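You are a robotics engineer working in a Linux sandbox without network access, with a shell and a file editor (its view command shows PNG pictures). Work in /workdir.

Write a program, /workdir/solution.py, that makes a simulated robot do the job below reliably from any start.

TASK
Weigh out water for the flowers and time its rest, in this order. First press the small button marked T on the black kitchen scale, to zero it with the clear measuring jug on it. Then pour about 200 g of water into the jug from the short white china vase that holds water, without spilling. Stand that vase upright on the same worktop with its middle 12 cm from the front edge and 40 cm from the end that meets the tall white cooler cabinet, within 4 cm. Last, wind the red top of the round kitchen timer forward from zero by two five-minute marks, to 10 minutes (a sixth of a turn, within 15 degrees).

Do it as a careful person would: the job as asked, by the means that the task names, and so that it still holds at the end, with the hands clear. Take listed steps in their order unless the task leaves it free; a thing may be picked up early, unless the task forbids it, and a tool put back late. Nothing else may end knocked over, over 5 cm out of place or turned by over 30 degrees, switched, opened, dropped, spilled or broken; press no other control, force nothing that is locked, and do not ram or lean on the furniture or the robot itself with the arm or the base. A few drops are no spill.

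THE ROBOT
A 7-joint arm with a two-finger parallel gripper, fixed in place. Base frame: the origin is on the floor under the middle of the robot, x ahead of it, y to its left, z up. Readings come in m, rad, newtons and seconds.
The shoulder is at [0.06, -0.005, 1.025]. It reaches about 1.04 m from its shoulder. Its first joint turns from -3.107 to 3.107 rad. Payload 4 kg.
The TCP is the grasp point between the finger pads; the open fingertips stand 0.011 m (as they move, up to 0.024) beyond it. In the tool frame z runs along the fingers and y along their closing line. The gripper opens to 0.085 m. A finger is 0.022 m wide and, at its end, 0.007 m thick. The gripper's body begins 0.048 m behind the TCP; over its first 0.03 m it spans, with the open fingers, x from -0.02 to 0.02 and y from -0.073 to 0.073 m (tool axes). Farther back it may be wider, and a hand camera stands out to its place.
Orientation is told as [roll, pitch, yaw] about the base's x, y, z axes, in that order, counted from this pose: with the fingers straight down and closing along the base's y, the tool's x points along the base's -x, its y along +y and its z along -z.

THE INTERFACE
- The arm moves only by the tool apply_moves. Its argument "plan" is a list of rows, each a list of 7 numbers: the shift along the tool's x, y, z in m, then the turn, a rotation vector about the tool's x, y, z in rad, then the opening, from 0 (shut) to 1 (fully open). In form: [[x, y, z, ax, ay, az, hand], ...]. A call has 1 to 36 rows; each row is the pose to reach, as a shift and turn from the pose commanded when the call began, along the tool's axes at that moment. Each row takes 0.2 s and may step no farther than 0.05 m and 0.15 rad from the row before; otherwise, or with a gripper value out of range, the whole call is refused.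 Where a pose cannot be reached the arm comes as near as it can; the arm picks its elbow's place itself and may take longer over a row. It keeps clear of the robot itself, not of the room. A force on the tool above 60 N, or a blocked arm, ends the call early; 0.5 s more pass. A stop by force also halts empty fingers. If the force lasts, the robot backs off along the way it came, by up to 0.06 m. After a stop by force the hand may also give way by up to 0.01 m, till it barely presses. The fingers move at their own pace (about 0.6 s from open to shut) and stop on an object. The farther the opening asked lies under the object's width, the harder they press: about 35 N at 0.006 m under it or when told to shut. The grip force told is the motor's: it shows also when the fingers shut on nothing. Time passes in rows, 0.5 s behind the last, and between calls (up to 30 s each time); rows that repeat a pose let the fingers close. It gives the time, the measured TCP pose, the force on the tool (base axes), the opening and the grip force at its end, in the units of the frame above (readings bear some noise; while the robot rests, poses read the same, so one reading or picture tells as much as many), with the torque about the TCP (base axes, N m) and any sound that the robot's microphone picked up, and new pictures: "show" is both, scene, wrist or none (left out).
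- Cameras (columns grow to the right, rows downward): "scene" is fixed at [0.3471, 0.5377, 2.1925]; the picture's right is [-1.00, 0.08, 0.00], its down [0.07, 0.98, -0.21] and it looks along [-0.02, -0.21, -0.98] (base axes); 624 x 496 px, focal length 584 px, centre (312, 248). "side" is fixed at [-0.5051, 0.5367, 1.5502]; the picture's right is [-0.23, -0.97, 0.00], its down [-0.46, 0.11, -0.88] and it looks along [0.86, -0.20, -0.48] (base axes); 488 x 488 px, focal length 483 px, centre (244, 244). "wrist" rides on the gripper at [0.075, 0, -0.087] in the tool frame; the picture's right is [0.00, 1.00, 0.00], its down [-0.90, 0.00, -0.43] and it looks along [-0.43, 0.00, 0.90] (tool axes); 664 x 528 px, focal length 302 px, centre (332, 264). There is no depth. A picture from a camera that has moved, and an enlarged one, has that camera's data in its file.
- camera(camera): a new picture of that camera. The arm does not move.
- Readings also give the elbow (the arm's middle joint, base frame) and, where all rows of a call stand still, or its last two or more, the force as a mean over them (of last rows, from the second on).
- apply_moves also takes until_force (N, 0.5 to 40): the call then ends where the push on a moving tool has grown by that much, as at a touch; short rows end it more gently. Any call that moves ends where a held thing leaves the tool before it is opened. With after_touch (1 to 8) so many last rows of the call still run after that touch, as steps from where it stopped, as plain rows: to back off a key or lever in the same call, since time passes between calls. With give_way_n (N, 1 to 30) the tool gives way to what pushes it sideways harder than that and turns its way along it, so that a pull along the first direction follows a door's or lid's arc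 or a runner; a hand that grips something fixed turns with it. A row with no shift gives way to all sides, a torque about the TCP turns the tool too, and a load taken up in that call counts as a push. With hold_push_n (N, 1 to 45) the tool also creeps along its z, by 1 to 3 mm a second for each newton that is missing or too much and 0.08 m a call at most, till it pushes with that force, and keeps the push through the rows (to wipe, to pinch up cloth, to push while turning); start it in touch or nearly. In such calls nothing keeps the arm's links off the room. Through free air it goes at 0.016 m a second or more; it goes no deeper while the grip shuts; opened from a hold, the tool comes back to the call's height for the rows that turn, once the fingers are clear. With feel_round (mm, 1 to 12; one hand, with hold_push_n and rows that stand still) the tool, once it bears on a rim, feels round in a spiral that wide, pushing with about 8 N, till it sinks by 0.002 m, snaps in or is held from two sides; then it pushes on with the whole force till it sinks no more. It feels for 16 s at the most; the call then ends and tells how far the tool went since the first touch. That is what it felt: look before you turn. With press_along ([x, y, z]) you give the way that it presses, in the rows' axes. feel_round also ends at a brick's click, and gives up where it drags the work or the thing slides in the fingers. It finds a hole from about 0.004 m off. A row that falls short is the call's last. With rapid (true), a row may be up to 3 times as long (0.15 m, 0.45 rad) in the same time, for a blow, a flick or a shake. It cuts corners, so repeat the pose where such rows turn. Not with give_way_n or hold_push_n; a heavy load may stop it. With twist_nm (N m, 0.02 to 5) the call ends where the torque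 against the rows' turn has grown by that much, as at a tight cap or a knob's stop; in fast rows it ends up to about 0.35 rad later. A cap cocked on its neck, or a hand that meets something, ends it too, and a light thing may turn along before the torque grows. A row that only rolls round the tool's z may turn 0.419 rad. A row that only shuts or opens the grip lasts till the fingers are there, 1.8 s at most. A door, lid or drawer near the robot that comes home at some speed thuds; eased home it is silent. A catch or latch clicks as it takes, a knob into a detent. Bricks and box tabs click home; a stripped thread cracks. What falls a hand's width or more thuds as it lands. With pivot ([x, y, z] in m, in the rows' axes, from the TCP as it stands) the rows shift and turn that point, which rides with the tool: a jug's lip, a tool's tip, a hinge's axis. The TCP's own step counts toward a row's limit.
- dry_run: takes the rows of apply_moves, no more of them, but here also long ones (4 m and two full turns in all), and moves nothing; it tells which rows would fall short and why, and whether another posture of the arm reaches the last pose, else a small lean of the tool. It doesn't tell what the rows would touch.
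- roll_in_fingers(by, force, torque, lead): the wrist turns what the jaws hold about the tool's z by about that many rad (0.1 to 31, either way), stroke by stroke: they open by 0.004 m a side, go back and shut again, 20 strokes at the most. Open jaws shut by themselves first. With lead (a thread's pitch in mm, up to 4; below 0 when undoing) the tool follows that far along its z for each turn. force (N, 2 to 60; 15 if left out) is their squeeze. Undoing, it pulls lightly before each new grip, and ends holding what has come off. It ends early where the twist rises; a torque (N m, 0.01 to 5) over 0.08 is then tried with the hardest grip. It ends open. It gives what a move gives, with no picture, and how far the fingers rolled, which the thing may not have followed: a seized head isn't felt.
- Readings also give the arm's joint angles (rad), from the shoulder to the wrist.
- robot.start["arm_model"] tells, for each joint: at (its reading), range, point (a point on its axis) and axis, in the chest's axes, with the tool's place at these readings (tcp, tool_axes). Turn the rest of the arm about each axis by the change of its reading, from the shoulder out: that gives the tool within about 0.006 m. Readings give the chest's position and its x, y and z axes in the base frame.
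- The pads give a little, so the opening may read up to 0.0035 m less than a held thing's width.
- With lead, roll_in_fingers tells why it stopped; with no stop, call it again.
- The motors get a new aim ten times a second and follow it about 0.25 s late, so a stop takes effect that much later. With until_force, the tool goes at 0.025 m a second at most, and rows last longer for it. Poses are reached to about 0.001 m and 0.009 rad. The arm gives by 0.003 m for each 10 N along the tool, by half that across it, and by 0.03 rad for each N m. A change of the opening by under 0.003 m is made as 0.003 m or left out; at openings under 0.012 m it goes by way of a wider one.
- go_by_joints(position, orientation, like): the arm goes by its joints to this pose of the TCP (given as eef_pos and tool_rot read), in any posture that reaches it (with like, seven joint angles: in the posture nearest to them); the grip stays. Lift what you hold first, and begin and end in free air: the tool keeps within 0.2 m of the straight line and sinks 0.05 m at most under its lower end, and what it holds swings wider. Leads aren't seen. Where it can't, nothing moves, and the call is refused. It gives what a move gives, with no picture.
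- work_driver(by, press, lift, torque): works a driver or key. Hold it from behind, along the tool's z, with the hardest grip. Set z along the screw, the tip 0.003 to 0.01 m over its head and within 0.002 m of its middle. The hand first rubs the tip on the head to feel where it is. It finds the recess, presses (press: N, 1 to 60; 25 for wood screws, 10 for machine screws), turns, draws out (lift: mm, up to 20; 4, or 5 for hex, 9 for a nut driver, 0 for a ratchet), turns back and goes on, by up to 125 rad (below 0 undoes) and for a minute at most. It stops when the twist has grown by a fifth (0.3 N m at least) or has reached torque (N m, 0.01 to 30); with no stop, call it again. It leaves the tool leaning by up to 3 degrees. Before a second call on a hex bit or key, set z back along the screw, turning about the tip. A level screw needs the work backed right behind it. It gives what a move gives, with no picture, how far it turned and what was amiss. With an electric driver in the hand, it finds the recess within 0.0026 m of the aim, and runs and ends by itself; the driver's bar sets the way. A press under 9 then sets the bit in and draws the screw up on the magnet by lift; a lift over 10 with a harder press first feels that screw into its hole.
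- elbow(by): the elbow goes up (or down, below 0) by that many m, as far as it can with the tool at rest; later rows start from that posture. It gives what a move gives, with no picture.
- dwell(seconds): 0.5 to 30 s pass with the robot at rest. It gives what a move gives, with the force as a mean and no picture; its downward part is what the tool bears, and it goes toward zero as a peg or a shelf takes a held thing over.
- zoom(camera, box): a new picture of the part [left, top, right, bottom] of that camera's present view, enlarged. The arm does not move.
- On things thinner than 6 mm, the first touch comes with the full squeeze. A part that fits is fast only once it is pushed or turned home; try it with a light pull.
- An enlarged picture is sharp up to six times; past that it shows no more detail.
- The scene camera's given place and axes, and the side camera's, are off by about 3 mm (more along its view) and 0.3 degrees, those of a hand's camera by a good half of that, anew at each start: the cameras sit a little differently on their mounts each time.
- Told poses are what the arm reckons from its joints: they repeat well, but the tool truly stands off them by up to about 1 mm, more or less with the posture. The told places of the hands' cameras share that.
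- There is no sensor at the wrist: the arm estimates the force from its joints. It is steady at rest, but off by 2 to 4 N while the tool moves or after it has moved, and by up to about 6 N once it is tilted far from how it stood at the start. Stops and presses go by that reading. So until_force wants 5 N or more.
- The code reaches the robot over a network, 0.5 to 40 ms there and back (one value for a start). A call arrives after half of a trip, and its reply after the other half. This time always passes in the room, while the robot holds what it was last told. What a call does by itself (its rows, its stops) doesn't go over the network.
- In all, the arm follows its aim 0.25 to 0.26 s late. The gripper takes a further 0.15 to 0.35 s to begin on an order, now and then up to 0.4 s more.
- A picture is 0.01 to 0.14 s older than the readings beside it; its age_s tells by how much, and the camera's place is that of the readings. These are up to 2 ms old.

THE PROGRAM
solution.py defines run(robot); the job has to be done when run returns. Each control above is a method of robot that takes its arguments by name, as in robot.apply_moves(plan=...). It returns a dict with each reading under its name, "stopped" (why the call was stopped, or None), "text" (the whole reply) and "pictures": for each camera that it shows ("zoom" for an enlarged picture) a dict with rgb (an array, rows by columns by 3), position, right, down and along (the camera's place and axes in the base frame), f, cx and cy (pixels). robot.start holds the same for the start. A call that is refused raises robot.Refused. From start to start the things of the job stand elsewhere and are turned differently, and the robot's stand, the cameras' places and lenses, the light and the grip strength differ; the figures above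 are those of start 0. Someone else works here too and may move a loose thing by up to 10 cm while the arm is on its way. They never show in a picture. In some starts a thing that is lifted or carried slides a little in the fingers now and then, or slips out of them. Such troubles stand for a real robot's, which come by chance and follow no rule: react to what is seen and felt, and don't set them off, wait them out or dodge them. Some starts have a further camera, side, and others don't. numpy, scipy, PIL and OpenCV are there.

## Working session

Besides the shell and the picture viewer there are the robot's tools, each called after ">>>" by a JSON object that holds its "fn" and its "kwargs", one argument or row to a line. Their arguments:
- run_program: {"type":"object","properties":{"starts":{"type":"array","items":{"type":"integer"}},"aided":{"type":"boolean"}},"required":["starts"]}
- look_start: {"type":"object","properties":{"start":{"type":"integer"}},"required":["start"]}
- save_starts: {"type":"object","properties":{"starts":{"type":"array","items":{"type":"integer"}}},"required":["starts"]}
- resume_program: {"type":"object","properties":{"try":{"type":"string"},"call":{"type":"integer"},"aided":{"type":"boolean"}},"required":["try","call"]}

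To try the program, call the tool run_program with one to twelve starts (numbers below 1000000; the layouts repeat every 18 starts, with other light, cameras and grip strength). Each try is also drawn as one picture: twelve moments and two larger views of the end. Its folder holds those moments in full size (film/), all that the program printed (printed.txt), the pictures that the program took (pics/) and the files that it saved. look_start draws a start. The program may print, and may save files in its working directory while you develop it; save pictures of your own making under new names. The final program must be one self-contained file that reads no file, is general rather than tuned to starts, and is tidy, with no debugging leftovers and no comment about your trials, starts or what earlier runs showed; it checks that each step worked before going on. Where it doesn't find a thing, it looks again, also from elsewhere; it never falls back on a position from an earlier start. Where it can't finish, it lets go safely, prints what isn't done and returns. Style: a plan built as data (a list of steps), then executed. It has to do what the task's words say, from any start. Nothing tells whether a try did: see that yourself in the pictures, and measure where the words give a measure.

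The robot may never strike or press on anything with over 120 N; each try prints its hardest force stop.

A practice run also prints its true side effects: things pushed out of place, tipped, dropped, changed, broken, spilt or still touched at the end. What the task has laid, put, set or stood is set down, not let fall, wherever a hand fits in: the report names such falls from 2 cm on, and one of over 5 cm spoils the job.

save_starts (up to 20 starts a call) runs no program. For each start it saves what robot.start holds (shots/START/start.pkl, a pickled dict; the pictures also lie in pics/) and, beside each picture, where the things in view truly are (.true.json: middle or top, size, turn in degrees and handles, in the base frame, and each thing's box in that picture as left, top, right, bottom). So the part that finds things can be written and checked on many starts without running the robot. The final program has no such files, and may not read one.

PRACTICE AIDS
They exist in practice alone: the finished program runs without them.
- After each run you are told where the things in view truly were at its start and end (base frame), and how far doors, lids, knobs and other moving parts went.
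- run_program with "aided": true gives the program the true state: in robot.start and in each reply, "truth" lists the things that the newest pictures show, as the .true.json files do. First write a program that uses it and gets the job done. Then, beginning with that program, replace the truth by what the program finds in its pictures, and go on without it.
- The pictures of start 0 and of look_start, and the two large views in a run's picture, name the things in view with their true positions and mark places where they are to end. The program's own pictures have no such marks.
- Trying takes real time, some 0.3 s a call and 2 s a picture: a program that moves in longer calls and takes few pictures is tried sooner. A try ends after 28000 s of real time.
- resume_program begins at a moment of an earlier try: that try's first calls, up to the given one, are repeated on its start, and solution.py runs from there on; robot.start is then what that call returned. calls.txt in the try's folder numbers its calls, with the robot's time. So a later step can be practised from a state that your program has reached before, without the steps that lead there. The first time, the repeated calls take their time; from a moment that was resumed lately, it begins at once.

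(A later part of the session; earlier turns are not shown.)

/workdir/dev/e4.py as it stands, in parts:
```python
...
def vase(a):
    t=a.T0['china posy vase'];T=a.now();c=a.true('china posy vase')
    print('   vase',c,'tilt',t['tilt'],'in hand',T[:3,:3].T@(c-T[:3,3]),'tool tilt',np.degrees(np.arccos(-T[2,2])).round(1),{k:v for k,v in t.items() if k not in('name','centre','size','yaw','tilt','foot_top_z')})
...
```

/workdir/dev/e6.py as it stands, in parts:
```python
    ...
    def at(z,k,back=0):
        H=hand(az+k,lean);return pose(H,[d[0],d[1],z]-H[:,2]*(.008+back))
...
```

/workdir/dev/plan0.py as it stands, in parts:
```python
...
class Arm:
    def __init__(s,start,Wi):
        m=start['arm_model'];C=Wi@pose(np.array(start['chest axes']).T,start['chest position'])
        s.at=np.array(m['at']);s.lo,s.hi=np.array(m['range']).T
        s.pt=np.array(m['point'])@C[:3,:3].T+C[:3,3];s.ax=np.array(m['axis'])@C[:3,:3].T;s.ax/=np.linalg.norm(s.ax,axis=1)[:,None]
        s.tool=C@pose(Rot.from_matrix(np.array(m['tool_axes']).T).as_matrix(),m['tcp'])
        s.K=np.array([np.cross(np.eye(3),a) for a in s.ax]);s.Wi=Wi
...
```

>>> {"fn": "run_program", "kwargs": {
  "starts": [6,15],
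  "aided": true
}}

```text
start 6: the program ran to its end; ended at 27 s after 16 calls; force stops 0; side effects: none; picture: runs/008_start6/film.png
truly, at the start (base frame, m): kitchen scale tare button middle [0.579, 0.063, 0.929], slid to -0.0 (shut 0.0, open 0.002); china posy vase middle [0.356, 0.431, 0.99], turned -124.0 degrees; measuring jug middle [0.603, 0.186, 1.0], turned 135.0 degrees; right sink unit worktop top [0.545, 0.428, 0.91], turned -45.0 degrees; dial middle [0.274, 0.616, 0.958], turned to 0.0 degrees (shut 0.0, open 355.0); kitchen scale middle [0.601, 0.163, 0.919], turned -45.0 degrees
truly, at the end (base frame, m): kitchen scale tare button middle [0.579, 0.063, 0.929], slid to -0.0 (shut 0.0, open 0.002); china posy vase middle [0.356, 0.431, 0.99], turned -124.0 degrees; measuring jug middle [0.603, 0.186, 1.0], turned 135.0 degrees; right sink unit worktop top [0.545, 0.428, 0.91], turned -45.0 degrees; dial middle [0.274, 0.616, 0.958], turned to 59.6 degrees (shut 0.0, open 355.0); kitchen timer middle [0.274, 0.616, 0.927], turned -136.0 degrees; teaspoon middle [0.339, 0.651, 0.917], turned 135.0 degrees; sponge middle [0.502, 0.686, 0.926]; lid middle [0.615, 0.516, 0.998], turned -45.0 degrees; vase cupboard light button middle [0.313, 0.723, 1.406], slid to -0.0 (shut 0.0, open 0.002); flower food tin middle [0.615, 0.516, 0.95], turned -45.0 degrees
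truly, parts that move: kitchen scale tare button slides from 0 (shut) to 2 (open) mm: -0 at the start, -0 to -0 on the way, -0 at the end; dial turns from 0 (shut) to 355 (open) degrees: 0 at the start, 0 to 59.9 on the way, 59.6 at the end; vase cupboard light button slides from 0 (shut) to 2 (open) mm: -0 at the start, -0 to -0 on the way, -0 at the end; top sink unit drawer slides from 0 (shut) to 475 (open) mm: 0 at the start, 0 to 0 on the way, 0 at the end
rot: [-0.001, 0.258, -1.391] | ft_force: [1.6, -0.7, 0.7] | wrist_torque: [0.02, 0.2, 0.0] | grip_width: 0.0851 | gripper_force: 0.0 | joint angles: [1.054, 0.609, -0.166, 0.808, -0.045, 1.513, 0.569] | elbow: [0.1829, 0.2061, 1.37] | chest position: [-0.0001, 0.0, 1.0249] | chest axes: [[1.0, 0.0, 0.0], [0.0, 1.0, 0.0], [0.0, 0.0, 1.0]]
t 16.1 at [-0.7008  0.2491  0.9693] err [-0.0009  0.0009  0.0006] [0.0028 0.0007 0.0004] q [1.084, 0.728, -0.175, 1.084, -0.021, 1.112, 0.559] F [1.0, 0.2, 0.0] [0.06, 0.13, -0.06] g 0.0851 0.1
   dial 0.0 [-0.7017  0.2494  0.958 ] base -136.0 [0.274, 0.616, 0.927] 0
grip time_s: 17.3 | eef_pos: [0.2743, 0.6152, 0.9697] | tool_rot: [0.0, 0.264, -1.389] | ft_force: [1.1, 0.4, 0.8] | mean force: [1.01, 0.29, 0.26] | wrist_torque: [0.0, 0.21, -0.03] | grip_width: 0.0621 | gripper_force: 41.2 | joint angles: [1.082, 0.728, -0.175, 
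   dial 0.2 [-0.7017  0.2494  0.958 ] base -136.0 [0.274, 0.616, 0.927] 0
t 18.9 at [-0.7009  0.249   0.9696] err [ 0.      0.     -0.0001] [0.0011 0.0016 0.    ] q [1.08, 0.728, -0.176, 1.084, -0.023, 1.11, 0.56] F [0.6, -2.1, 11.4] [-0.17, 0.32, -0.03] g 0.0621 41.6
   dial 0.2 [-0.7017  0.2494  0.958 ] base -136.0 [0.274, 0.616, 0.927] 0
0.1959, 0.244, 1.34]
joints allow a turn about the tool's z of: [4.014, -2.967]
chest position: [-0.0002, -0.0003, 1.0249]
chest axes: [[1.0, 0.0, 0.0001], [0.0, 1.0, 0.0003], [-0.0001, -0.0003, 1.0]]
t 24.2 at [-0.7018  0.2484  0.9694] err [ 0.      0.0011 -0.0002] [0.0143 0.0008 0.0016] q [1.41, 0.714, 0.215, 1.107, 0.003, 1.096, -0.56] F [0.7, -0.5, 11.4] [-0.16, 0.15, 0.0] g 0.0621 41.8
   dial 59.9 [-0.7017  0.2494  0.958 ] base -136.0 [0.274, 0.616, 0.927] 0
.1099, 0.272, 1.342]
joints allow a turn about the tool's z of: [2.967, -4.014]
chest position: [-0.0002, -0.0002, 1.0249]
chest axes: [[1.0, 0.0, 0.0001], [0.0, 1.0, 0.0002], [-0.0001, -0.0002, 1.0]]
grip time_s: 25.8 | eef_pos: [0.2733, 0.6155, 0.9694] | tool_rot: [-0.002, 0.274, -2.435] | ft_force: [0.7, -0.2, -0.4] | mean force: [0.67, -0.2, -0.25] | wrist_torque: [0.0, 0.15, -0.02] | grip_width: 0.0851 | gripper_force: 0.1 | joint angles: [1.41, 0.714, 0.21
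   dial 59.7 [-0.7017  0.2494  0.958 ] base -136.0 [0.274, 0.616, 0.927] 0
t 26.9 at [-0.7042  0.2208  1.0555] err [-0.0003 -0.0007 -0.0098] [-0.0093 -0.006  -0.0067] q [1.429, 0.637, 0.209, 0.965, 0.017, 1.339, -0.574] F [0.9, -0.6, -0.2] [0.11, 0.2, -0.14] g 0.0851 0.0
   dial 59.6 [-0.7017  0.2494  0.958 ] base -136.0 [0.274, 0.616, 0.927] 0

start 15: the program ran to its end; ended at 32 s after 16 calls; force stops 0; side effects: none; picture: runs/008_start15/film.png
truly, at the start (base frame, m): kitchen scale tare button middle [0.544, 0.098, 0.929], slid to -0.0 (shut 0.0, open 0.002); china posy vase middle [0.301, 0.486, 0.99], turned 169.0 degrees; measuring jug middle [0.568, 0.221, 1.0], turned 135.0 degrees; right sink unit worktop top [0.509, 0.464, 0.91], turned -45.0 degrees; dial middle [0.349, 0.796, 0.958], turned to 0.0 degrees (shut 0.0, open 355.0); kitchen scale middle [0.566, 0.198, 0.919], turned -45.0 degrees; flower cooler door middle [0.824, -0.261, 0.956], turned to 0.0 degrees (shut 0.0, open 112.0)
truly, at the end (base frame, m): kitchen scale tare button middle [0.544, 0.098, 0.929], slid to -0.0 (shut 0.0, open 0.002); china posy vase middle [0.301, 0.486, 0.99], turned 169.0 degrees; measuring jug middle [0.568, 0.221, 1.0], turned 135.0 degrees; right sink unit worktop top [0.509, 0.464, 0.91], turned -45.0 degrees; dial middle [0.349, 0.798, 0.958], turned to 61.1 degrees (shut 0.0, open 355.0); teaspoon middle [0.304, 0.686, 0.917], turned 135.0 degrees; kitchen timer middle [0.349, 0.798, 0.927], turned -3.0 degrees; sponge middle [0.467, 0.721, 0.926]; lid middle [0.58, 0.552, 0.998], turned -45.0 degrees; flower food tin middle [0.58, 0.552, 0.95], turned -45.0 degrees
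truly, parts that move: kitchen scale tare button slides from 0 (shut) to 2 (open) mm: -0 at the start, -0 to -0 on the way, -0 at the end; dial turns from 0 (shut) to 355 (open) degrees: 0 at the start, 0 to 62 on the way, 61.1 at the end; flower cooler door turns from 0 (shut) to 112 (open) degrees: 0 at the start, 0 to 0 on the way, 0 at the end; kettle switch turns from 0 (shut) to 14 (open) degrees: 0 at the start, 0 to 0 on the way, 0 at the end; top sink unit drawer slides from 0 (shut) to 475 (open) mm: 0 at the start, 0 to 0 on the way, 0 at the end
ot: [-0.003, 0.782, -1.4] | ft_force: [1.2, -0.3, -1.8] | wrist_torque: [0.02, 0.08, -0.08] | grip_width: 0.0853 | gripper_force: 0.1 | joint angles: [0.916, 0.696, -0.017, 1.033, -0.677, 0.941, 1.094] | elbow: [0.2278, 0.211, 1.348] | chest position: [0.0001, 0.0, 1.0249] | chest axes: [[1.0, 0.0, 0.0], [0.0, 1.0, 0.0], [0.0, 0.0, 1.0]]
t 20.3 at [-0.7226  0.4261  0.9669] err [-0.0008 -0.0004  0.0002] [-0.0003  0.0021  0.0084] q [1.042, 1.007, -0.017, 0.77, -0.653, 0.833, 1.026] F [-1.2, -1.1, -1.9] [0.1, -0.18, -0.43] g 0.0853 0.2
   dial 0.0 [-0.7264  0.4297  0.958 ] base -5.0 [0.349, 0.796, 0.927] 0
grip time_s: 21.7 | eef_pos: [0.3495, 0.7905, 0.9673] | tool_rot: [-0.002, 0.787, -1.388] | ft_force: [-1.1, -1.4, -1.0] | mean force: [-1.17, -1.24, -1.6] | wrist_torque: [0.11, -0.11, -0.44] | grip_width: 0.0619 | gripper_force: 32.1 | joint angles: [1.042, 1.007
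   dial 0.2 [-0.7264  0.4297  0.958 ] base -4.0 [0.349, 0.796, 0.927] 0
t 23.4 at [-0.7223  0.4262  0.9672] err [-0.0001  0.0001 -0.0001] [0.0074 0.0095 0.0013] q [1.035, 1.005, -0.031, 0.782, -0.66, 0.817, 1.042] F [-2.6, -5.2, 11.2] [-0.02, 0.14, -0.42] g 0.0619 32.0
   dial 0.4 [-0.7264  0.4297  0.958 ] base -4.0 [0.349, 0.796, 0.927] 0
2459, 0.303, 1.2503]
joints allow a turn about the tool's z of: [4.189, -2.443]
chest position: [-0.0001, -0.0004, 1.0249]
chest axes: [[1.0, 0.0, 0.0002], [0.0, 1.0, 0.0005], [-0.0002, -0.0005, 1.0]]
t 28.8 at [-0.7285  0.4252  0.9676] err [-0.0016  0.0012  0.0004] [ 0.0136 -0.0011  0.0062] q [1.689, 1.108, 0.967, 0.815, -0.478, 0.77, -0.499] F [0.4, -1.4, 12.1] [0.45, 0.07, 0.27] g 0.0619 32.4
   dial 62.0 [-0.7272  0.4318  0.958 ] base -2.0 [0.35, 0.798, 0.927] 0
.023, 0.3771, 1.208]
joints allow a turn about the tool's z of: [2.793, -4.014]
chest position: [-0.0001, -0.0003, 1.0249]
chest axes: [[1.0, 0.0, 0.0002], [0.0, 1.0, 0.0004], [-0.0002, -0.0004, 1.0]]
grip time_s: 30.6 | eef_pos: [0.3444, 0.7941, 0.9675] | tool_rot: [0.0, 0.799, -2.434] | ft_force: [0.9, -1.3, -0.9] | mean force: [0.89, -1.26, -0.6] | wrist_torque: [0.41, -0.07, 0.29] | grip_width: 0.0848 | gripper_force: 0.0 | joint angles: [1.691, 1.105, 0.963
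   dial 61.2 [-0.7279  0.4311  0.958 ] base -3.0 [0.349, 0.798, 0.927] 0
t 32.0 at [-0.7332  0.3539  1.0237] err [-0.0003  0.0004 -0.0137] [-0.0151 -0.0073 -0.0083] q [1.847, 0.951, 1.009, 0.993, -0.407, 0.82, -0.51] F [0.4, -0.1, 0.8] [-0.01, -0.12, 0.05] g 0.0848 0.1
   dial 61.1 [-0.7279  0.4311  0.958 ] base -3.0 [0.349, 0.798, 0.927] 0
```

```bash
cd /workdir; mkdir -p src; ls runs/008_start6/pics | head; fc-list 2>/dev/null | head; find / -name "*.ttf" 2>/dev/null | head
cat > src/a_head.py <<'E'
"""Zero the kitchen scale, pour 200 g of water from the vase, stand the vase aside, wind the timer.

Lengths are in metres and angles in degrees (joint angles in radians). Places are given in the
worktop's frame, which is found in the pictures: its origin lies on the floor under the worktop's
front corner at the cooler, x points to the cooler, y to the wall and z up.
"""
from collections import namedtuple
from itertools import product

import cv2
import numpy as np
from scipy.optimize import minimize
from scipy.spatial.transform import Rotation

# What the task asks for.
WATER_GRAMS = 200
VASE_GOAL = np.array([-0.40, 0.12])
TIMER_TURN = 60

# Sizes of the things.
WORKTOP_Z = 0.91
SCALE_SIZE = np.array([0.17, 0.22])
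SCALE_TOP = WORKTOP_Z + 0.018
DISPLAY_SIZE = np.array([0.058, 0.024])
DISPLAY_ON_SCALE = np.array([0.0, -0.085, 0.0])
BUTTON_ON_SCALE = np.array([0.055, -0.086, 0.003])
JUG_FOOT_RADIUS, JUG_RIM_RADIUS, JUG_SPOUT, JUG_TOP = 0.044, 0.06, 0.072, SCALE_TOP + 0.145
VASE_RADIUS, VASE_WALL, VASE_HEIGHT, VASE_FLARE = 0.048, 0.0045, 0.16, 3.4
VASE_TOP = WORKTOP_Z + VASE_HEIGHT
GRAMS_PER_DEGREE = 16.5
TIMER_RADIUS, TIMER_SEAM, TIMER_TOP = 0.031, WORKTOP_Z + 0.034, WORKTOP_Z + 0.062

# Fittings of the room, as boxes (low corner, high corner) and upright posts (x, y, radius, foot, top).
WORKTOP_BOX = (-2.0, 0.0, 0.0, 0.0, 0.7, WORKTOP_Z)
FITTING_BOXES = {
    "wall": (-2.0, 0.61, 0.0, 1.0, 1.0, 3.0),
    "wall cupboard": (-0.8, 0.29, 1.42, 0.0, 0.7, 2.2),
    "cupboard light": (-0.8, 0.325, 1.402, 0.0, 0.38, 1.5),
    "cupboard handles": (-0.47, 0.245, 1.45, -0.33, 0.3, 1.63),
    "cooler": (0.055, 0.0, 0.0, 0.7, 0.7, 2.2),
    "cooler handle": (0.09, -0.067, 0.88, 0.12, 0.0, 1.27),
    "tap": (-1.06, 0.36, 0.9, -0.98, 0.6, 1.28),
}
FITTING_POSTS = {
    "kettle": (-0.125, 0.472, 0.082, 0.0, 1.16),
    "kettle handle": (-0.18, 0.378, 0.022, 0.0, 1.12),
}

# The robot: its mast and head as posts in the base frame, its hand as balls (x, y, z, radius).
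ROBOT_POSTS = {"mast": (-0.048, 0.172, 0.03, 0.0, 1.55), "head": (-0.02, 0.18, 0.1, 1.47, 1.6)}
HAND_BALLS = np.array([
    [0, 0, -0.08, 0.042], [0, 0, -0.125, 0.044], [0, 0, -0.17, 0.047], [0, 0, -0.215, 0.05],
    [0, 0, -0.265, 0.058], [-0.042, 0, -0.085, 0.032], [0.085, 0, -0.1, 0.025],
    [0.06, 0.025, -0.15, 0.028], [0.06, -0.025, -0.15, 0.028],
    [0, 0.052, -0.062, 0.022], [0, -0.052, -0.062, 0.022],
])
FULL_OPENING = 0.085
SHUT_TIP = 0.024
TOOL_AT_ZERO = np.diag([-1.0, 1.0, -1.0])
ROW_SECONDS, MAX_ROWS = 0.2, 36

X, Y, Z = np.eye(3)
SAME = np.eye(4)


class Trouble(Exception):
    """A step did not work, and may be tried again."""


# ---------------------------------------------------------------- geometry

def turn(axis, degrees):
    axis = np.asarray(axis, float)
    return Rotation.from_rotvec(axis / np.linalg.norm(axis) * np.radians(degrees)).as_matrix()


def pose(rotation=np.eye(3), place=(0, 0, 0)):
    result = np.eye(4)
    result[:3, :3], result[:3, 3] = rotation, place
    return result


def shifted(frame, shift):
    return pose(frame[:3, :3], frame[:3, 3] + shift)


def carried(frame, points):
    """Points of a frame, seen from outside it."""
    return np.asarray(points, float) @ frame[:3, :3].T + frame[:3, 3]


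def bearing(vector):
    return np.degrees(np.arctan2(vector[1], vector[0]))


def heading(degrees):
    angle = np.radians(degrees)
    return np.stack([np.cos(angle), np.sin(angle), np.zeros_like(angle)], -1)


def wrapped(degrees):
    return (degrees + 180) % 360 - 180


def apart(a, b):
    """Distance and angle between two poses."""
    angle = Rotation.from_matrix(a[:3, :3].T @ b[:3, :3]).magnitude()
    return np.linalg.norm(a[:3, 3] - b[:3, 3]), np.degrees(angle)


def blend(a, b, shares):
    """Poses on the straight way from each pose of a to its pose of b: one set for each share."""
    spin = Rotation.from_matrix(a[..., :3, :3].swapaxes(-1, -2) @ b[..., :3, :3]).as_rotvec()
    poses = []
    for share in shares:
        between = a + (b - a) * share
        between[..., :3, :3] = a[..., :3, :3] @ Rotation.from_rotvec(spin * share).as_matrix()
        poses.append(between)
    return poses


def fingers_down(azimuth, lean=0):
    """Tool axes with the camera on the side of azimuth; lean tips the fingers to that side."""
    return turn(Z, azimuth) @ turn(Y, -lean) @ np.diag([1.0, -1.0, -1.0])


# The vase's frame sits in the middle of its rim, with x towards the pinched side.

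def vase_upright(place, lift, azimuth):
    return pose(turn(Z, azimuth), [place[0], place[1], VASE_TOP + lift])


def vase_over(jug, tilt, azimuth):
    """The tilted vase with its lip over the jug's middle and its wall just clear of the jug's rim."""
    slope = np.radians(max(0, 90 - VASE_FLARE - tilt))
    lip = np.array([*jug, JUG_TOP + JUG_SPOUT * np.tan(slope) + 0.02 / np.cos(slope)])
    rotation = turn(Z, azimuth) @ turn(Y, -tilt)
    return pose(rotation, lip + VASE_RADIUS * rotation[:, 0])


def rim_pinch(side, lean):
    """The tool in the vase's frame, with one pad on either face of the wall."""
    rotation = turn(Y, VASE_FLARE) @ turn(X, lean) @ fingers_down(90 * side)
    return pose(rotation, [VASE_RADIUS - 0.0037, 0, -0.015])


def vase_balls():
    rims = [[*(radius * heading(angle)[:2]), depth, 0.002]
            for radius, depth in ((VASE_RADIUS, 0), (0.04, -VASE_HEIGHT)) for angle in range(0, 360, 30)]
    return np.array(rims + [[0, 0, -0.045, 0.047], [0, 0, -0.08, 0.045], [0, 0, -0.12, 0.043]])


E
cat > src/b_plan.py <<'E'
# ---------------------------------------------------------------- choosing ways for the arm

class Arm:
    """Kinematics for many postures at once. Like the robot, it follows a way by least joint motion."""

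    def __init__(self, start, from_base):
        model = start["arm_model"]
        chest = from_base @ pose(np.array(start["chest axes"]).T, start["chest position"])
        self.at = np.array(model["at"])
        self.low, self.high = np.array(model["range"]).T
        self.points = carried(chest, model["point"])
        axes = np.array(model["axis"]) @ chest[:3, :3].T
        self.axes = axes / np.linalg.norm(axes, axis=1, keepdims=True)
        self.crosses = np.array([np.cross(np.eye(3), axis) for axis in self.axes])
        tool_axes = Rotation.from_matrix(np.array(model["tool_axes"]).T).as_matrix()
        self.tool = chest @ pose(tool_axes, model["tcp"])
        self.shoulder = self.points[1]

    def forward(self, joints):
        """Tool poses, and the point and axis of every joint."""
        spin, shift = np.tile(np.eye(3), (len(joints), 1, 1)), np.zeros((len(joints), 3))
        points, axes = [], []
        for point, axis, cross, angle in zip(self.points, self.axes, self.crosses, (joints - self.at).T):
            points.append(spin @ point + shift)
            axes.append(spin @ axis)
            angle = angle[:, None, None]
            spin = spin @ (np.eye(3) + np.sin(angle) * cross + (1 - np.cos(angle)) * (cross @ cross))
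            shift = points[-1] - spin @ point
        moved = np.tile(SAME, (len(joints), 1, 1))
        moved[:, :3, :3], moved[:, :3, 3] = spin, shift
        return moved @ self.tool, np.stack(points, 1), np.stack(axes, 1)

    def reach(self, goals, joints, rounds):
        """Joints near the given ones that put the tool at the goals, and whether they do."""
        for left in range(rounds, -1, -1):
            tools, points, axes = self.forward(joints)
            twist = Rotation.from_matrix(goals[:, :3, :3] @ tools[:, :3, :3].swapaxes(1, 2)).as_rotvec()
            error = np.hstack([goals[:, :3, 3] - tools[:, :3, 3], twist])
            if not left:
                return joints, np.linalg.norm(error, axis=1) < 0.003
            effect = np.concatenate([np.cross(axes, tools[:, None, :3, 3] - points), axes], 2)
            square = effect.swapaxes(1, 2) @ effect + 1e-4 * np.eye(6)
            step = (effect @ np.linalg.solve(square, error[..., None]))[..., 0]
            step *= 0.4 / np.maximum(0.4, abs(step).max(1, keepdims=True))
            joints = np.clip(joints + step, self.low, self.high)

    def postures(self, goals, now):
        """Postures with the elbow in various places for each goal, and the goal that each is for."""
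        ahead = bearing(np.cross(self.axes[1], Z))
        seeds = []
        for goal in goals:
            first = np.radians(wrapped(np.degrees(self.at[0]) + bearing(goal[:3, 3] - self.shoulder) - ahead))
            seeds.append([now] + [[first + 0.6 * swing, 0.5 + 0.3 * abs(swing), -swing, 1.3, 0.3 * swing, 1.4, 0]
                                  for swing in (-1.6, -1.0, -0.5, 0, 0.5, 1.0, 1.6)])
        owner = np.repeat(np.arange(len(goals)), len(seeds[0]))
        joints, reached = self.reach(goals[owner], np.concatenate(seeds), 22)
        return joints[reached], owner[reached]

    def balls(self, joints, opening):
        """Middles and radii of balls that cover the arm and the hand."""
        tools, points, axes = self.forward(joints)
        tip = SHUT_TIP - 0.013 * (opening / FULL_OPENING) ** 2
        fingers = [[0, side * (opening / 2 + out), tip - back, radius]
                   for side in (-1, 1) for out, back, radius in ((0.003, 0.01, 0.011), (0.008, 0.035, 0.016))]
        hand = np.vstack([fingers, HAND_BALLS])
        middles = [hand[:, :3] @ tools[:, :3, :3].swapaxes(1, 2) + tools[:, None, :3, 3]]
        radii = list(hand[:, 3])
        for start, end, count, radius in ((1, 3, 5, 0.062), (3, 5, 4, 0.058)):
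            middles.append(np.linspace(points[:, start], points[:, end], count + 2, axis=1)[:, 1:-1])
            radii += [radius] * count
        for joint, radius in ((3, 0.056), (5, 0.049)):
            middles.append(points[:, joint, None] + np.array([[-0.03], [0.03]]) * axes[:, joint, None])
            radii += [radius] * 2
        return np.concatenate(middles, 1), np.array(radii)


def clearance(middles, radii, boxes, posts):
    """Least gap between each set of balls and the boxes and posts."""
    x, y, z = np.moveaxis(middles, -1, 0)
    outsides = [(np.maximum(x0 - x, x - x1), np.maximum(y0 - y, y - y1), np.maximum(z0 - z, z - z1))
                for x0, y0, z0, x1, y1, z1 in boxes]
    outsides += [(np.hypot(x - px, y - py) - radius, np.maximum(foot - z, z - top))
                 for px, py, radius, foot, top in posts]
    gap = np.inf
    for parts in outsides:
        gap = np.minimum(gap, np.sqrt(sum(np.maximum(part, 0) ** 2 for part in parts)))
    return (gap - radii).min(-1)


def sight_gap(middles, radii, eye, point):
    """Least gap between each set of balls and the line of sight from an eye to a point."""
    along = (eye - point) / np.linalg.norm(eye - point)
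    offsets = middles - point
    across = offsets - np.maximum(offsets @ along, 0)[..., None] * along
    return (np.linalg.norm(across, axis=-1) - radii).min(-1)


# A way leads a frame through its keys; the tool rides in that frame at hold. Cost tells how unwelcome it is.
Way = namedtuple("Way", "keys hold cost choice", defaults=(SAME, 0.0, None))


class Planner:
    """Rates ways by how clear they keep of the room, the things and the joints' limits."""

    def __init__(self, start, from_base):
        self.arm = Arm(start, from_base)
        self.posts = dict(FITTING_POSTS)
        for name, (x, y, *size) in ROBOT_POSTS.items():
            self.posts[name] = (*carried(from_base, [x, y, 0])[:2], *size)
        self.random = np.random.default_rng(0)

    def note(self, name, place, radius, top):
        self.posts[name] = (place[0], place[1], radius, 0.0, top)

    def rate(self, joints, ways, opening, ignore=(), vase=False, watch=None, near=0.0):
        """Cost of each way from its joints (infinite where it fails), and the joints at its end.

        With vase, the frame is the carried vase. watch is (camera, points, first key from which on
        the camera has to see those points). A gap under near rules a way out.
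        """
        keys, holds = np.array([way.keys for way in ways]), np.array([way.hold for way in ways])
        boxes = list(FITTING_BOXES.values())
        posts = [post for name, post in self.posts.items() if name not in ignore]
        load = vase_balls()
        gap, load_gap, slack, sight = np.full((4, len(ways)), 1.0)
        fine = np.ones(len(ways), bool)
        samples = [(0, keys[:, 0])]
        for leg in range(keys.shape[1] - 1):
            lengths = np.linalg.norm(keys[:, leg + 1, :3] - keys[:, leg, :3], axis=1) / [0.2, 0.2, 0.2, 0.03]
            count = int(np.clip(np.ceil(lengths.max()), 1, 10))
            samples += [(leg, frames) for frames in blend(keys[:, leg], keys[:, leg + 1], np.arange(1, count + 1) / count)]
        for leg, frames in samples:
            joints, reached = self.arm.reach(frames @ holds, joints, 3)
            fine &= reached
            middles, radii = self.arm.balls(joints, opening)
            gap = np.minimum(gap, clearance(middles, radii, boxes + [WORKTOP_BOX], posts))
            room = np.minimum(joints - self.arm.low, self.arm.high - joints).min(1)
            slack = np.minimum(slack, np.minimum(room, (joints[:, 3] - 0.2) / 2))
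            if vase:
                shell = load[:, :3] @ frames[:, :3, :3].swapaxes(1, 2) + frames[:, None, :3, 3]
                load_gap = np.minimum(load_gap, clearance(shell, load[:, 3], boxes, posts))
                middles, radii = np.concatenate([middles, shell], 1), np.r_[radii, load[:, 3]]
            if watch and leg >= watch[2]:
                for point in watch[1]:
                    sight = np.minimum(sight, sight_gap(middles, radii, watch[0], point))
        cost = (np.array([way.cost for way in ways]) + 8 * np.exp(-gap / 0.012) + 4 * np.exp(-load_gap / 0.01)
                + 3 * np.exp(-slack / 0.08) + 1 - np.tanh(sight / 0.015))
        return np.where(fine & (np.minimum(gap, load_gap) > near) & (slack > 0.01), cost, np.inf), joints

    def starts(self, now, ways, opening, **options):
        """Ways that work, best first, each as (cost, way, posture to begin in, joints at its end)."""
        firsts, owner = self.arm.postures(np.array([way.keys[0] @ way.hold for way in ways]), now)
        if not len(firsts):
            return []
        tried = [ways[k] for k in owner]
        cost, lasts = self.rate(firsts, tried, opening, **options)
        cost += 0.06 * np.linalg.norm(firsts - now, axis=1) + 0.1 * abs(firsts[:, 2])
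        return [(cost[k], tried[k], firsts[k], lasts[k]) for k in np.argsort(cost) if np.isfinite(cost[k])]

    def route(self, now, goal, opening):
        """Postures that lead from now to goal on straight lines of the joints, or None."""
        over_things = (*WORKTOP_BOX[:5], JUG_TOP)
        boxes, posts = [*FITTING_BOXES.values(), over_things], list(self.posts.values())
        vias = now + (goal - now) * self.random.uniform(0.1, 0.9, (240, 1))
        vias += self.random.normal(0, 1, vias.shape) * self.random.uniform(0.05, 0.45, (240, 1))
        vias = np.clip(np.vstack([(now + goal) / 2, vias]), self.arm.low + 0.1, self.arm.high - 0.1)
        gaps = np.array([clearance(*self.arm.balls(end + (vias - end) * share, opening), boxes, posts)
                         for end in (now, goal) for share in np.linspace(0, 1, 12)]).reshape(2, 12, -1)
        wanted = np.minimum(gaps[:, :1] + np.linspace(0, 0.06, 12)[:, None], 0.035)
        lack = np.maximum(wanted - gaps, 0).max((0, 1))
        length = np.linalg.norm(vias - now, axis=1) + np.linalg.norm(goal - vias, axis=1)
        best = np.argmin(length + 150 * lack)
        if lack[best] > 0.015:
            return None
        return [goal] if best == 0 else [vias[best], goal]

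    def strides(self, now, goal):
        """The line from now to goal in pieces so short that the tool goes nearly straight in each."""
        for count in range(1, 9):
            stops = np.linspace(now, goal, count + 1)
            places = self.arm.forward(np.linspace(now, goal, 8 * count + 1))[0][:, :3, 3]
            chords = np.vstack([np.linspace(a, b, 8, endpoint=False) for a, b in zip(places[::8], places[8::8])])
            stray = places[:-1] - chords
            if np.linalg.norm(stray, axis=1).max() < 0.08 and stray[:, 2].min() > -0.02:
                break
        return stops[1:]


E
cat > src/d_hand.py <<'E'
# ---------------------------------------------------------------- moving the robot

class Hand:
    """The robot's controls, in the worktop's frame."""

    def __init__(self, robot):
        self.robot = robot
        self.reading = robot.start
        self.opening = FULL_OPENING
        self.use_frame(SAME)

    def use_frame(self, to_base):
        self.to_base, self.from_base = to_base, np.linalg.inv(to_base)
        self.aim = self.tool()

    def tool(self):
        rotation = Rotation.from_euler("xyz", self.reading["tool_rot"]).as_matrix() @ TOOL_AT_ZERO
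        return self.from_base @ pose(rotation, self.reading["eef_pos"])

    def joints(self):
        return np.array(self.reading["joint angles"])

    def width(self):
        return self.reading["grip_width"]

    def upward_force(self):
        return self.reading["ft_force"][2]

    def call(self, control, **arguments):
        try:
            reply = getattr(self.robot, control)(**arguments)
        except self.robot.Refused as refusal:
            raise Trouble(f"{control} was refused: {refusal}") from None
        if "eef_pos" in reply:
            self.reading = reply
        return reply

    def wait(self, seconds):
        self.call("dwell", seconds=seconds)

    def settle(self, goal, reply, touching=False):
        """Takes in how a move ended. Returns whether it ended at a touch."""
        distance, angle = apart(self.tool(), goal)
        self.aim = goal if distance < 0.003 and angle < 1.5 and not reply["stopped"] else self.tool()
        if reply["stopped"]:
            if touching and "as much as was asked" in reply["stopped"]:
                return True
            raise Trouble(f"a move was stopped: {reply['stopped']}")
        if distance > 0.02 or angle > 5:
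            raise Trouble("a move fell short")
        return False

    def send(self, poses, **options):
        steps = np.linalg.inv(self.aim) @ np.array(poses)
        turns = Rotation.from_matrix(steps[:, :3, :3]).as_rotvec()
        rows = np.c_[steps[:, :3, 3], turns, np.full(len(steps), self.opening / FULL_OPENING)]
        reply = self.call("apply_moves", plan=rows.tolist(), **options)
        return self.settle(poses[-1], reply, "until_force" in options)

    def follow(self, keys, hold=SAME, speed=0.12, spin=24, **options):
        """Leads the frame that the tool rides in through the keys, easing in and out of each."""
        frame, legs = self.aim @ np.linalg.inv(hold), []
        for key in keys:
            distance, angle = apart(frame @ hold, key @ hold)
            rows = max(1, int(np.ceil(1.3 * max(distance / speed, angle / spin) / ROW_SECONDS)))
            pieces = int(np.ceil(rows / MAX_ROWS))
            time = np.linspace(0, 1, int(np.ceil(rows / pieces)) + 1)[1:]
            for piece in range(pieces):
                legs.append([part @ hold for part in blend(frame, key, (piece + time ** 2 * (3 - 2 * time)) / pieces)])
            frame = key
        poses = []
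        for leg in legs:
            if len(poses) + len(leg) > MAX_ROWS:
                self.send(poses, **options)
                poses = []
            poses += leg
        self.send(poses, **options)

    def feel(self, goal, force, step=0.004):
        """Goes slowly straight to the goal. Returns whether a touch ended the move."""
        count = int(np.clip(np.ceil(apart(self.aim, goal)[0] / step), 1, MAX_ROWS))
        return self.send(blend(self.aim, goal, np.arange(1, count + 1) / count), until_force=force)

    def grip(self, opening):
        self.opening = opening
        reply = self.call("apply_moves", plan=[[0, 0, 0, 0, 0, 0, opening / FULL_OPENING]])
        self.settle(self.aim, reply)

    def swing(self, goal, posture):
        in_base = self.to_base @ goal
        angles = Rotation.from_matrix(in_base[:3, :3] @ TOOL_AT_ZERO).as_euler("xyz")
        reply = self.call("go_by_joints", position=in_base[:3, 3].tolist(), orientation=angles.tolist(),
                          like=posture.tolist())
        self.settle(goal, reply)

    def view(self, camera):
        return View(self.call("camera", camera=camera)["pictures"][camera], self.from_base)

    def close_up(self, camera, view, point, radius):
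        """An enlarged picture round a point, or None if the camera's view does not hold that point."""
        if not view.holds(point):
            return None
        middle, half = view.project(point), max(radius * view.f / view.depth(point), 30)
        size = view.rgb.shape[1::-1]
        box = np.r_[np.maximum(middle - half, 0), np.minimum(middle + half, size)]
        reply = self.call("zoom", camera=camera, box=[int(side) for side in box])
        return View(reply["pictures"]["zoom"], self.from_base)


E
```

```text
000_scene.json
000_scene.png
000_side.json
000_side.png
000_wrist.json
000_wrist.png
005_wrist.json
005_wrist.png
007_wrist.json
007_wrist.png
```

```bash
cd /workdir; ls; ls src dev runs; cat src/a_head.py
```

```text
dev
mk.sh
mont.py
ov.py
pics
pm.py
prof.py
runs
shots
solution.py
src
start0
t.py
tr.py
tr2.py
v
zz.py
dev:
base.py
e1.py
e2.py
e3.py
e4.py
e5.py
e6.py
kin.py
plan0.py

runs:
002_start14
002_start6
003_start6
004_start0
005_start0
006_start0
007_start15
007_start6
008_start15
008_start6

src:
a_head.py
b_plan.py
d_hand.py
"""Zero the kitchen scale, pour 200 g of water from the vase, stand the vase aside, wind the timer.

Lengths are in metres and angles in degrees (joint angles in radians). Places are given in the
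worktop's frame, which is found in the pictures: its origin lies on the floor under the worktop's
front corner at the cooler, x points to the cooler, y to the wall and z up.
"""
from collections import namedtuple
from itertools import product

import cv2
import numpy as np
from scipy.optimize import minimize
from scipy.spatial.transform import Rotation

# What the task asks for.
WATER_GRAMS = 200
VASE_GOAL = np.array([-0.40, 0.12])
TIMER_TURN = 60

# Sizes of the things.
WORKTOP_Z = 0.91
SCALE_SIZE = np.array([0.17, 0.22])
SCALE_TOP = WORKTOP_Z + 0.018
DISPLAY_SIZE = np.array([0.058, 0.024])
DISPLAY_ON_SCALE = np.array([0.0, -0.085, 0.0])
BUTTON_ON_SCALE = np.array([0.055, -0.086, 0.003])
JUG_FOOT_RADIUS, JUG_RIM_RADIUS, JUG_SPOUT, JUG_TOP = 0.044, 0.06, 0.072, SCALE_TOP + 0.145
VASE_RADIUS, VASE_WALL, VASE_HEIGHT, VASE_FLARE = 0.048, 0.0045, 0.16, 3.4
VASE_TOP = WORKTOP_Z + VASE_HEIGHT
GRAMS_PER_DEGREE = 16.5
TIMER_RADIUS, TIMER_SEAM, TIMER_TOP = 0.031, WORKTOP_Z + 0.034, WORKTOP_Z + 0.062

# Fittings of the room, as boxes (low corner, high corner) and upright posts (x, y, radius, foot, top).
WORKTOP_BOX = (-2.0, 0.0, 0.0, 0.0, 0.7, WORKTOP_Z)
FITTING_BOXES = {
    "wall": (-2.0, 0.61, 0.0, 1.0, 1.0, 3.0),
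    "wall cupboard": (-0.8, 0.29, 1.42, 0.0, 0.7, 2.2),
    "cupboard light": (-0.8, 0.325, 1.402, 0.0, 0.38, 1.5),
    "cupboard handles": (-0.47, 0.245, 1.45, -0.33, 0.3, 1.63),
    "cooler": (0.055, 0.0, 0.0, 0.7, 0.7, 2.2),
    "cooler handle": (0.09, -0.067, 0.88, 0.12, 0.0, 1.27),
    "tap": (-1.06, 0.36, 0.9, -0.98, 0.6, 1.28),
}
FITTING_POSTS = {
    "kettle": (-0.125, 0.472, 0.082, 0.0, 1.16),
    "kettle handle": (-0.18, 0.378, 0.022, 0.0, 1.12),
}

# The robot: its mast and head as posts in the base frame, its hand as balls (x, y, z, radius).
ROBOT_POSTS = {"mast": (-0.048, 0.172, 0.03, 0.0, 1.55), "head": (-0.02, 0.18, 0.1, 1.47, 1.6)}
HAND_BALLS = np.array([
    [0, 0, -0.08, 0.042], [0, 0, -0.125, 0.044], [0, 0, -0.17, 0.047], [0, 0, -0.215, 0.05],
    [0, 0, -0.265, 0.058], [-0.042, 0, -0.085, 0.032], [0.085, 0, -0.1, 0.025],
    [0.06, 0.025, -0.15, 0.028], [0.06, -0.025, -0.15, 0.028],
    [0, 0.052, -0.062, 0.022], [0, -0.052, -0.062, 0.022],
])
FULL_OPENING = 0.085
SHUT_TIP = 0.024
TOOL_AT_ZERO = np.diag([-1.0, 1.0, -1.0])
ROW_SECONDS, MAX_ROWS = 0.2, 36

X, Y, Z = np.eye(3)
SAME = np.eye(4)


class Trouble(Exception):
    """A step did not work, and may be tried again."""


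# ---------------------------------------------------------------- geometry

def turn(axis, degrees):
    axis = np.asarray(axis, float)
    return Rotation.from_rotvec(axis / np.linalg.norm(axis) * np.radians(degrees)).as_matrix()


def pose(rotation=np.eye(3), place=(0, 0, 0)):
    result = np.eye(4)
    result[:3, :3], result[:3, 3] = rotation, place
    return result


def shifted(frame, shift):
    return pose(frame[:3, :3], frame[:3, 3] + shift)


def carried(frame, points):
    """Points of a frame, seen from outside it."""
    return np.asarray(points, float) @ frame[:3, :3].T + frame[:3, 3]


def bearing(vector):
    return np.degrees(np.arctan2(vector[1], vector[0]))


def heading(degrees):
    angle = np.radians(degrees)
    return np.stack([np.cos(angle), np.sin(angle), np.zeros_like(angle)], -1)


def wrapped(degrees):
    return (degrees + 180) % 360 - 180


def apart(a, b):
    """Distance and angle between two poses."""
    angle = Rotation.from_matrix(a[:3, :3].T @ b[:3, :3]).magnitude()
    return np.linalg.norm(a[:3, 3] - b[:3, 3]), np.degrees(angle)


def blend(a, b, shares):
    """Poses on the straight way from each pose of a to its pose of b: one set for each share."""
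    spin = Rotation.from_matrix(a[..., :3, :3].swapaxes(-1, -2) @ b[..., :3, :3]).as_rotvec()
    poses = []
    for share in shares:
        between = a + (b - a) * share
        between[..., :3, :3] = a[..., :3, :3] @ Rotation.from_rotvec(spin * share).as_matrix()
        poses.append(between)
    return poses


def fingers_down(azimuth, lean=0):
    """Tool axes with the camera on the side of azimuth; lean tips the fingers to that side."""
    return turn(Z, azimuth) @ turn(Y, -lean) @ np.diag([1.0, -1.0, -1.0])


# The vase's frame sits in the middle of its rim, with x towards the pinched side.

def vase_upright(place, lift, azimuth):
    return pose(turn(Z, azimuth), [place[0], place[1], VASE_TOP + lift])


def vase_over(jug, tilt, azimuth):
    """The tilted vase with its lip over the jug's middle and its wall just clear of the jug's rim."""
    slope = np.radians(max(0, 90 - VASE_FLARE - tilt))
    lip = np.array([*jug, JUG_TOP + JUG_SPOUT * np.tan(slope) + 0.02 / np.cos(slope)])
    rotation = turn(Z, azimuth) @ turn(Y, -tilt)
    return pose(rotation, lip + VASE_RADIUS * rotation[:, 0])


def rim_pinch(side, lean):
    """The tool in the vase's frame, with one pad on either face of the wall."""
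    rotation = turn(Y, VASE_FLARE) @ turn(X, lean) @ fingers_down(90 * side)
    return pose(rotation, [VASE_RADIUS - 0.0037, 0, -0.015])


def vase_balls():
    rims = [[*(radius * heading(angle)[:2]), depth, 0.002]
            for radius, depth in ((VASE_RADIUS, 0), (0.04, -VASE_HEIGHT)) for angle in range(0, 360, 30)]
    return np.array(rims + [[0, 0, -0.045, 0.047], [0, 0, -0.08, 0.045], [0, 0, -0.12, 0.043]])
```

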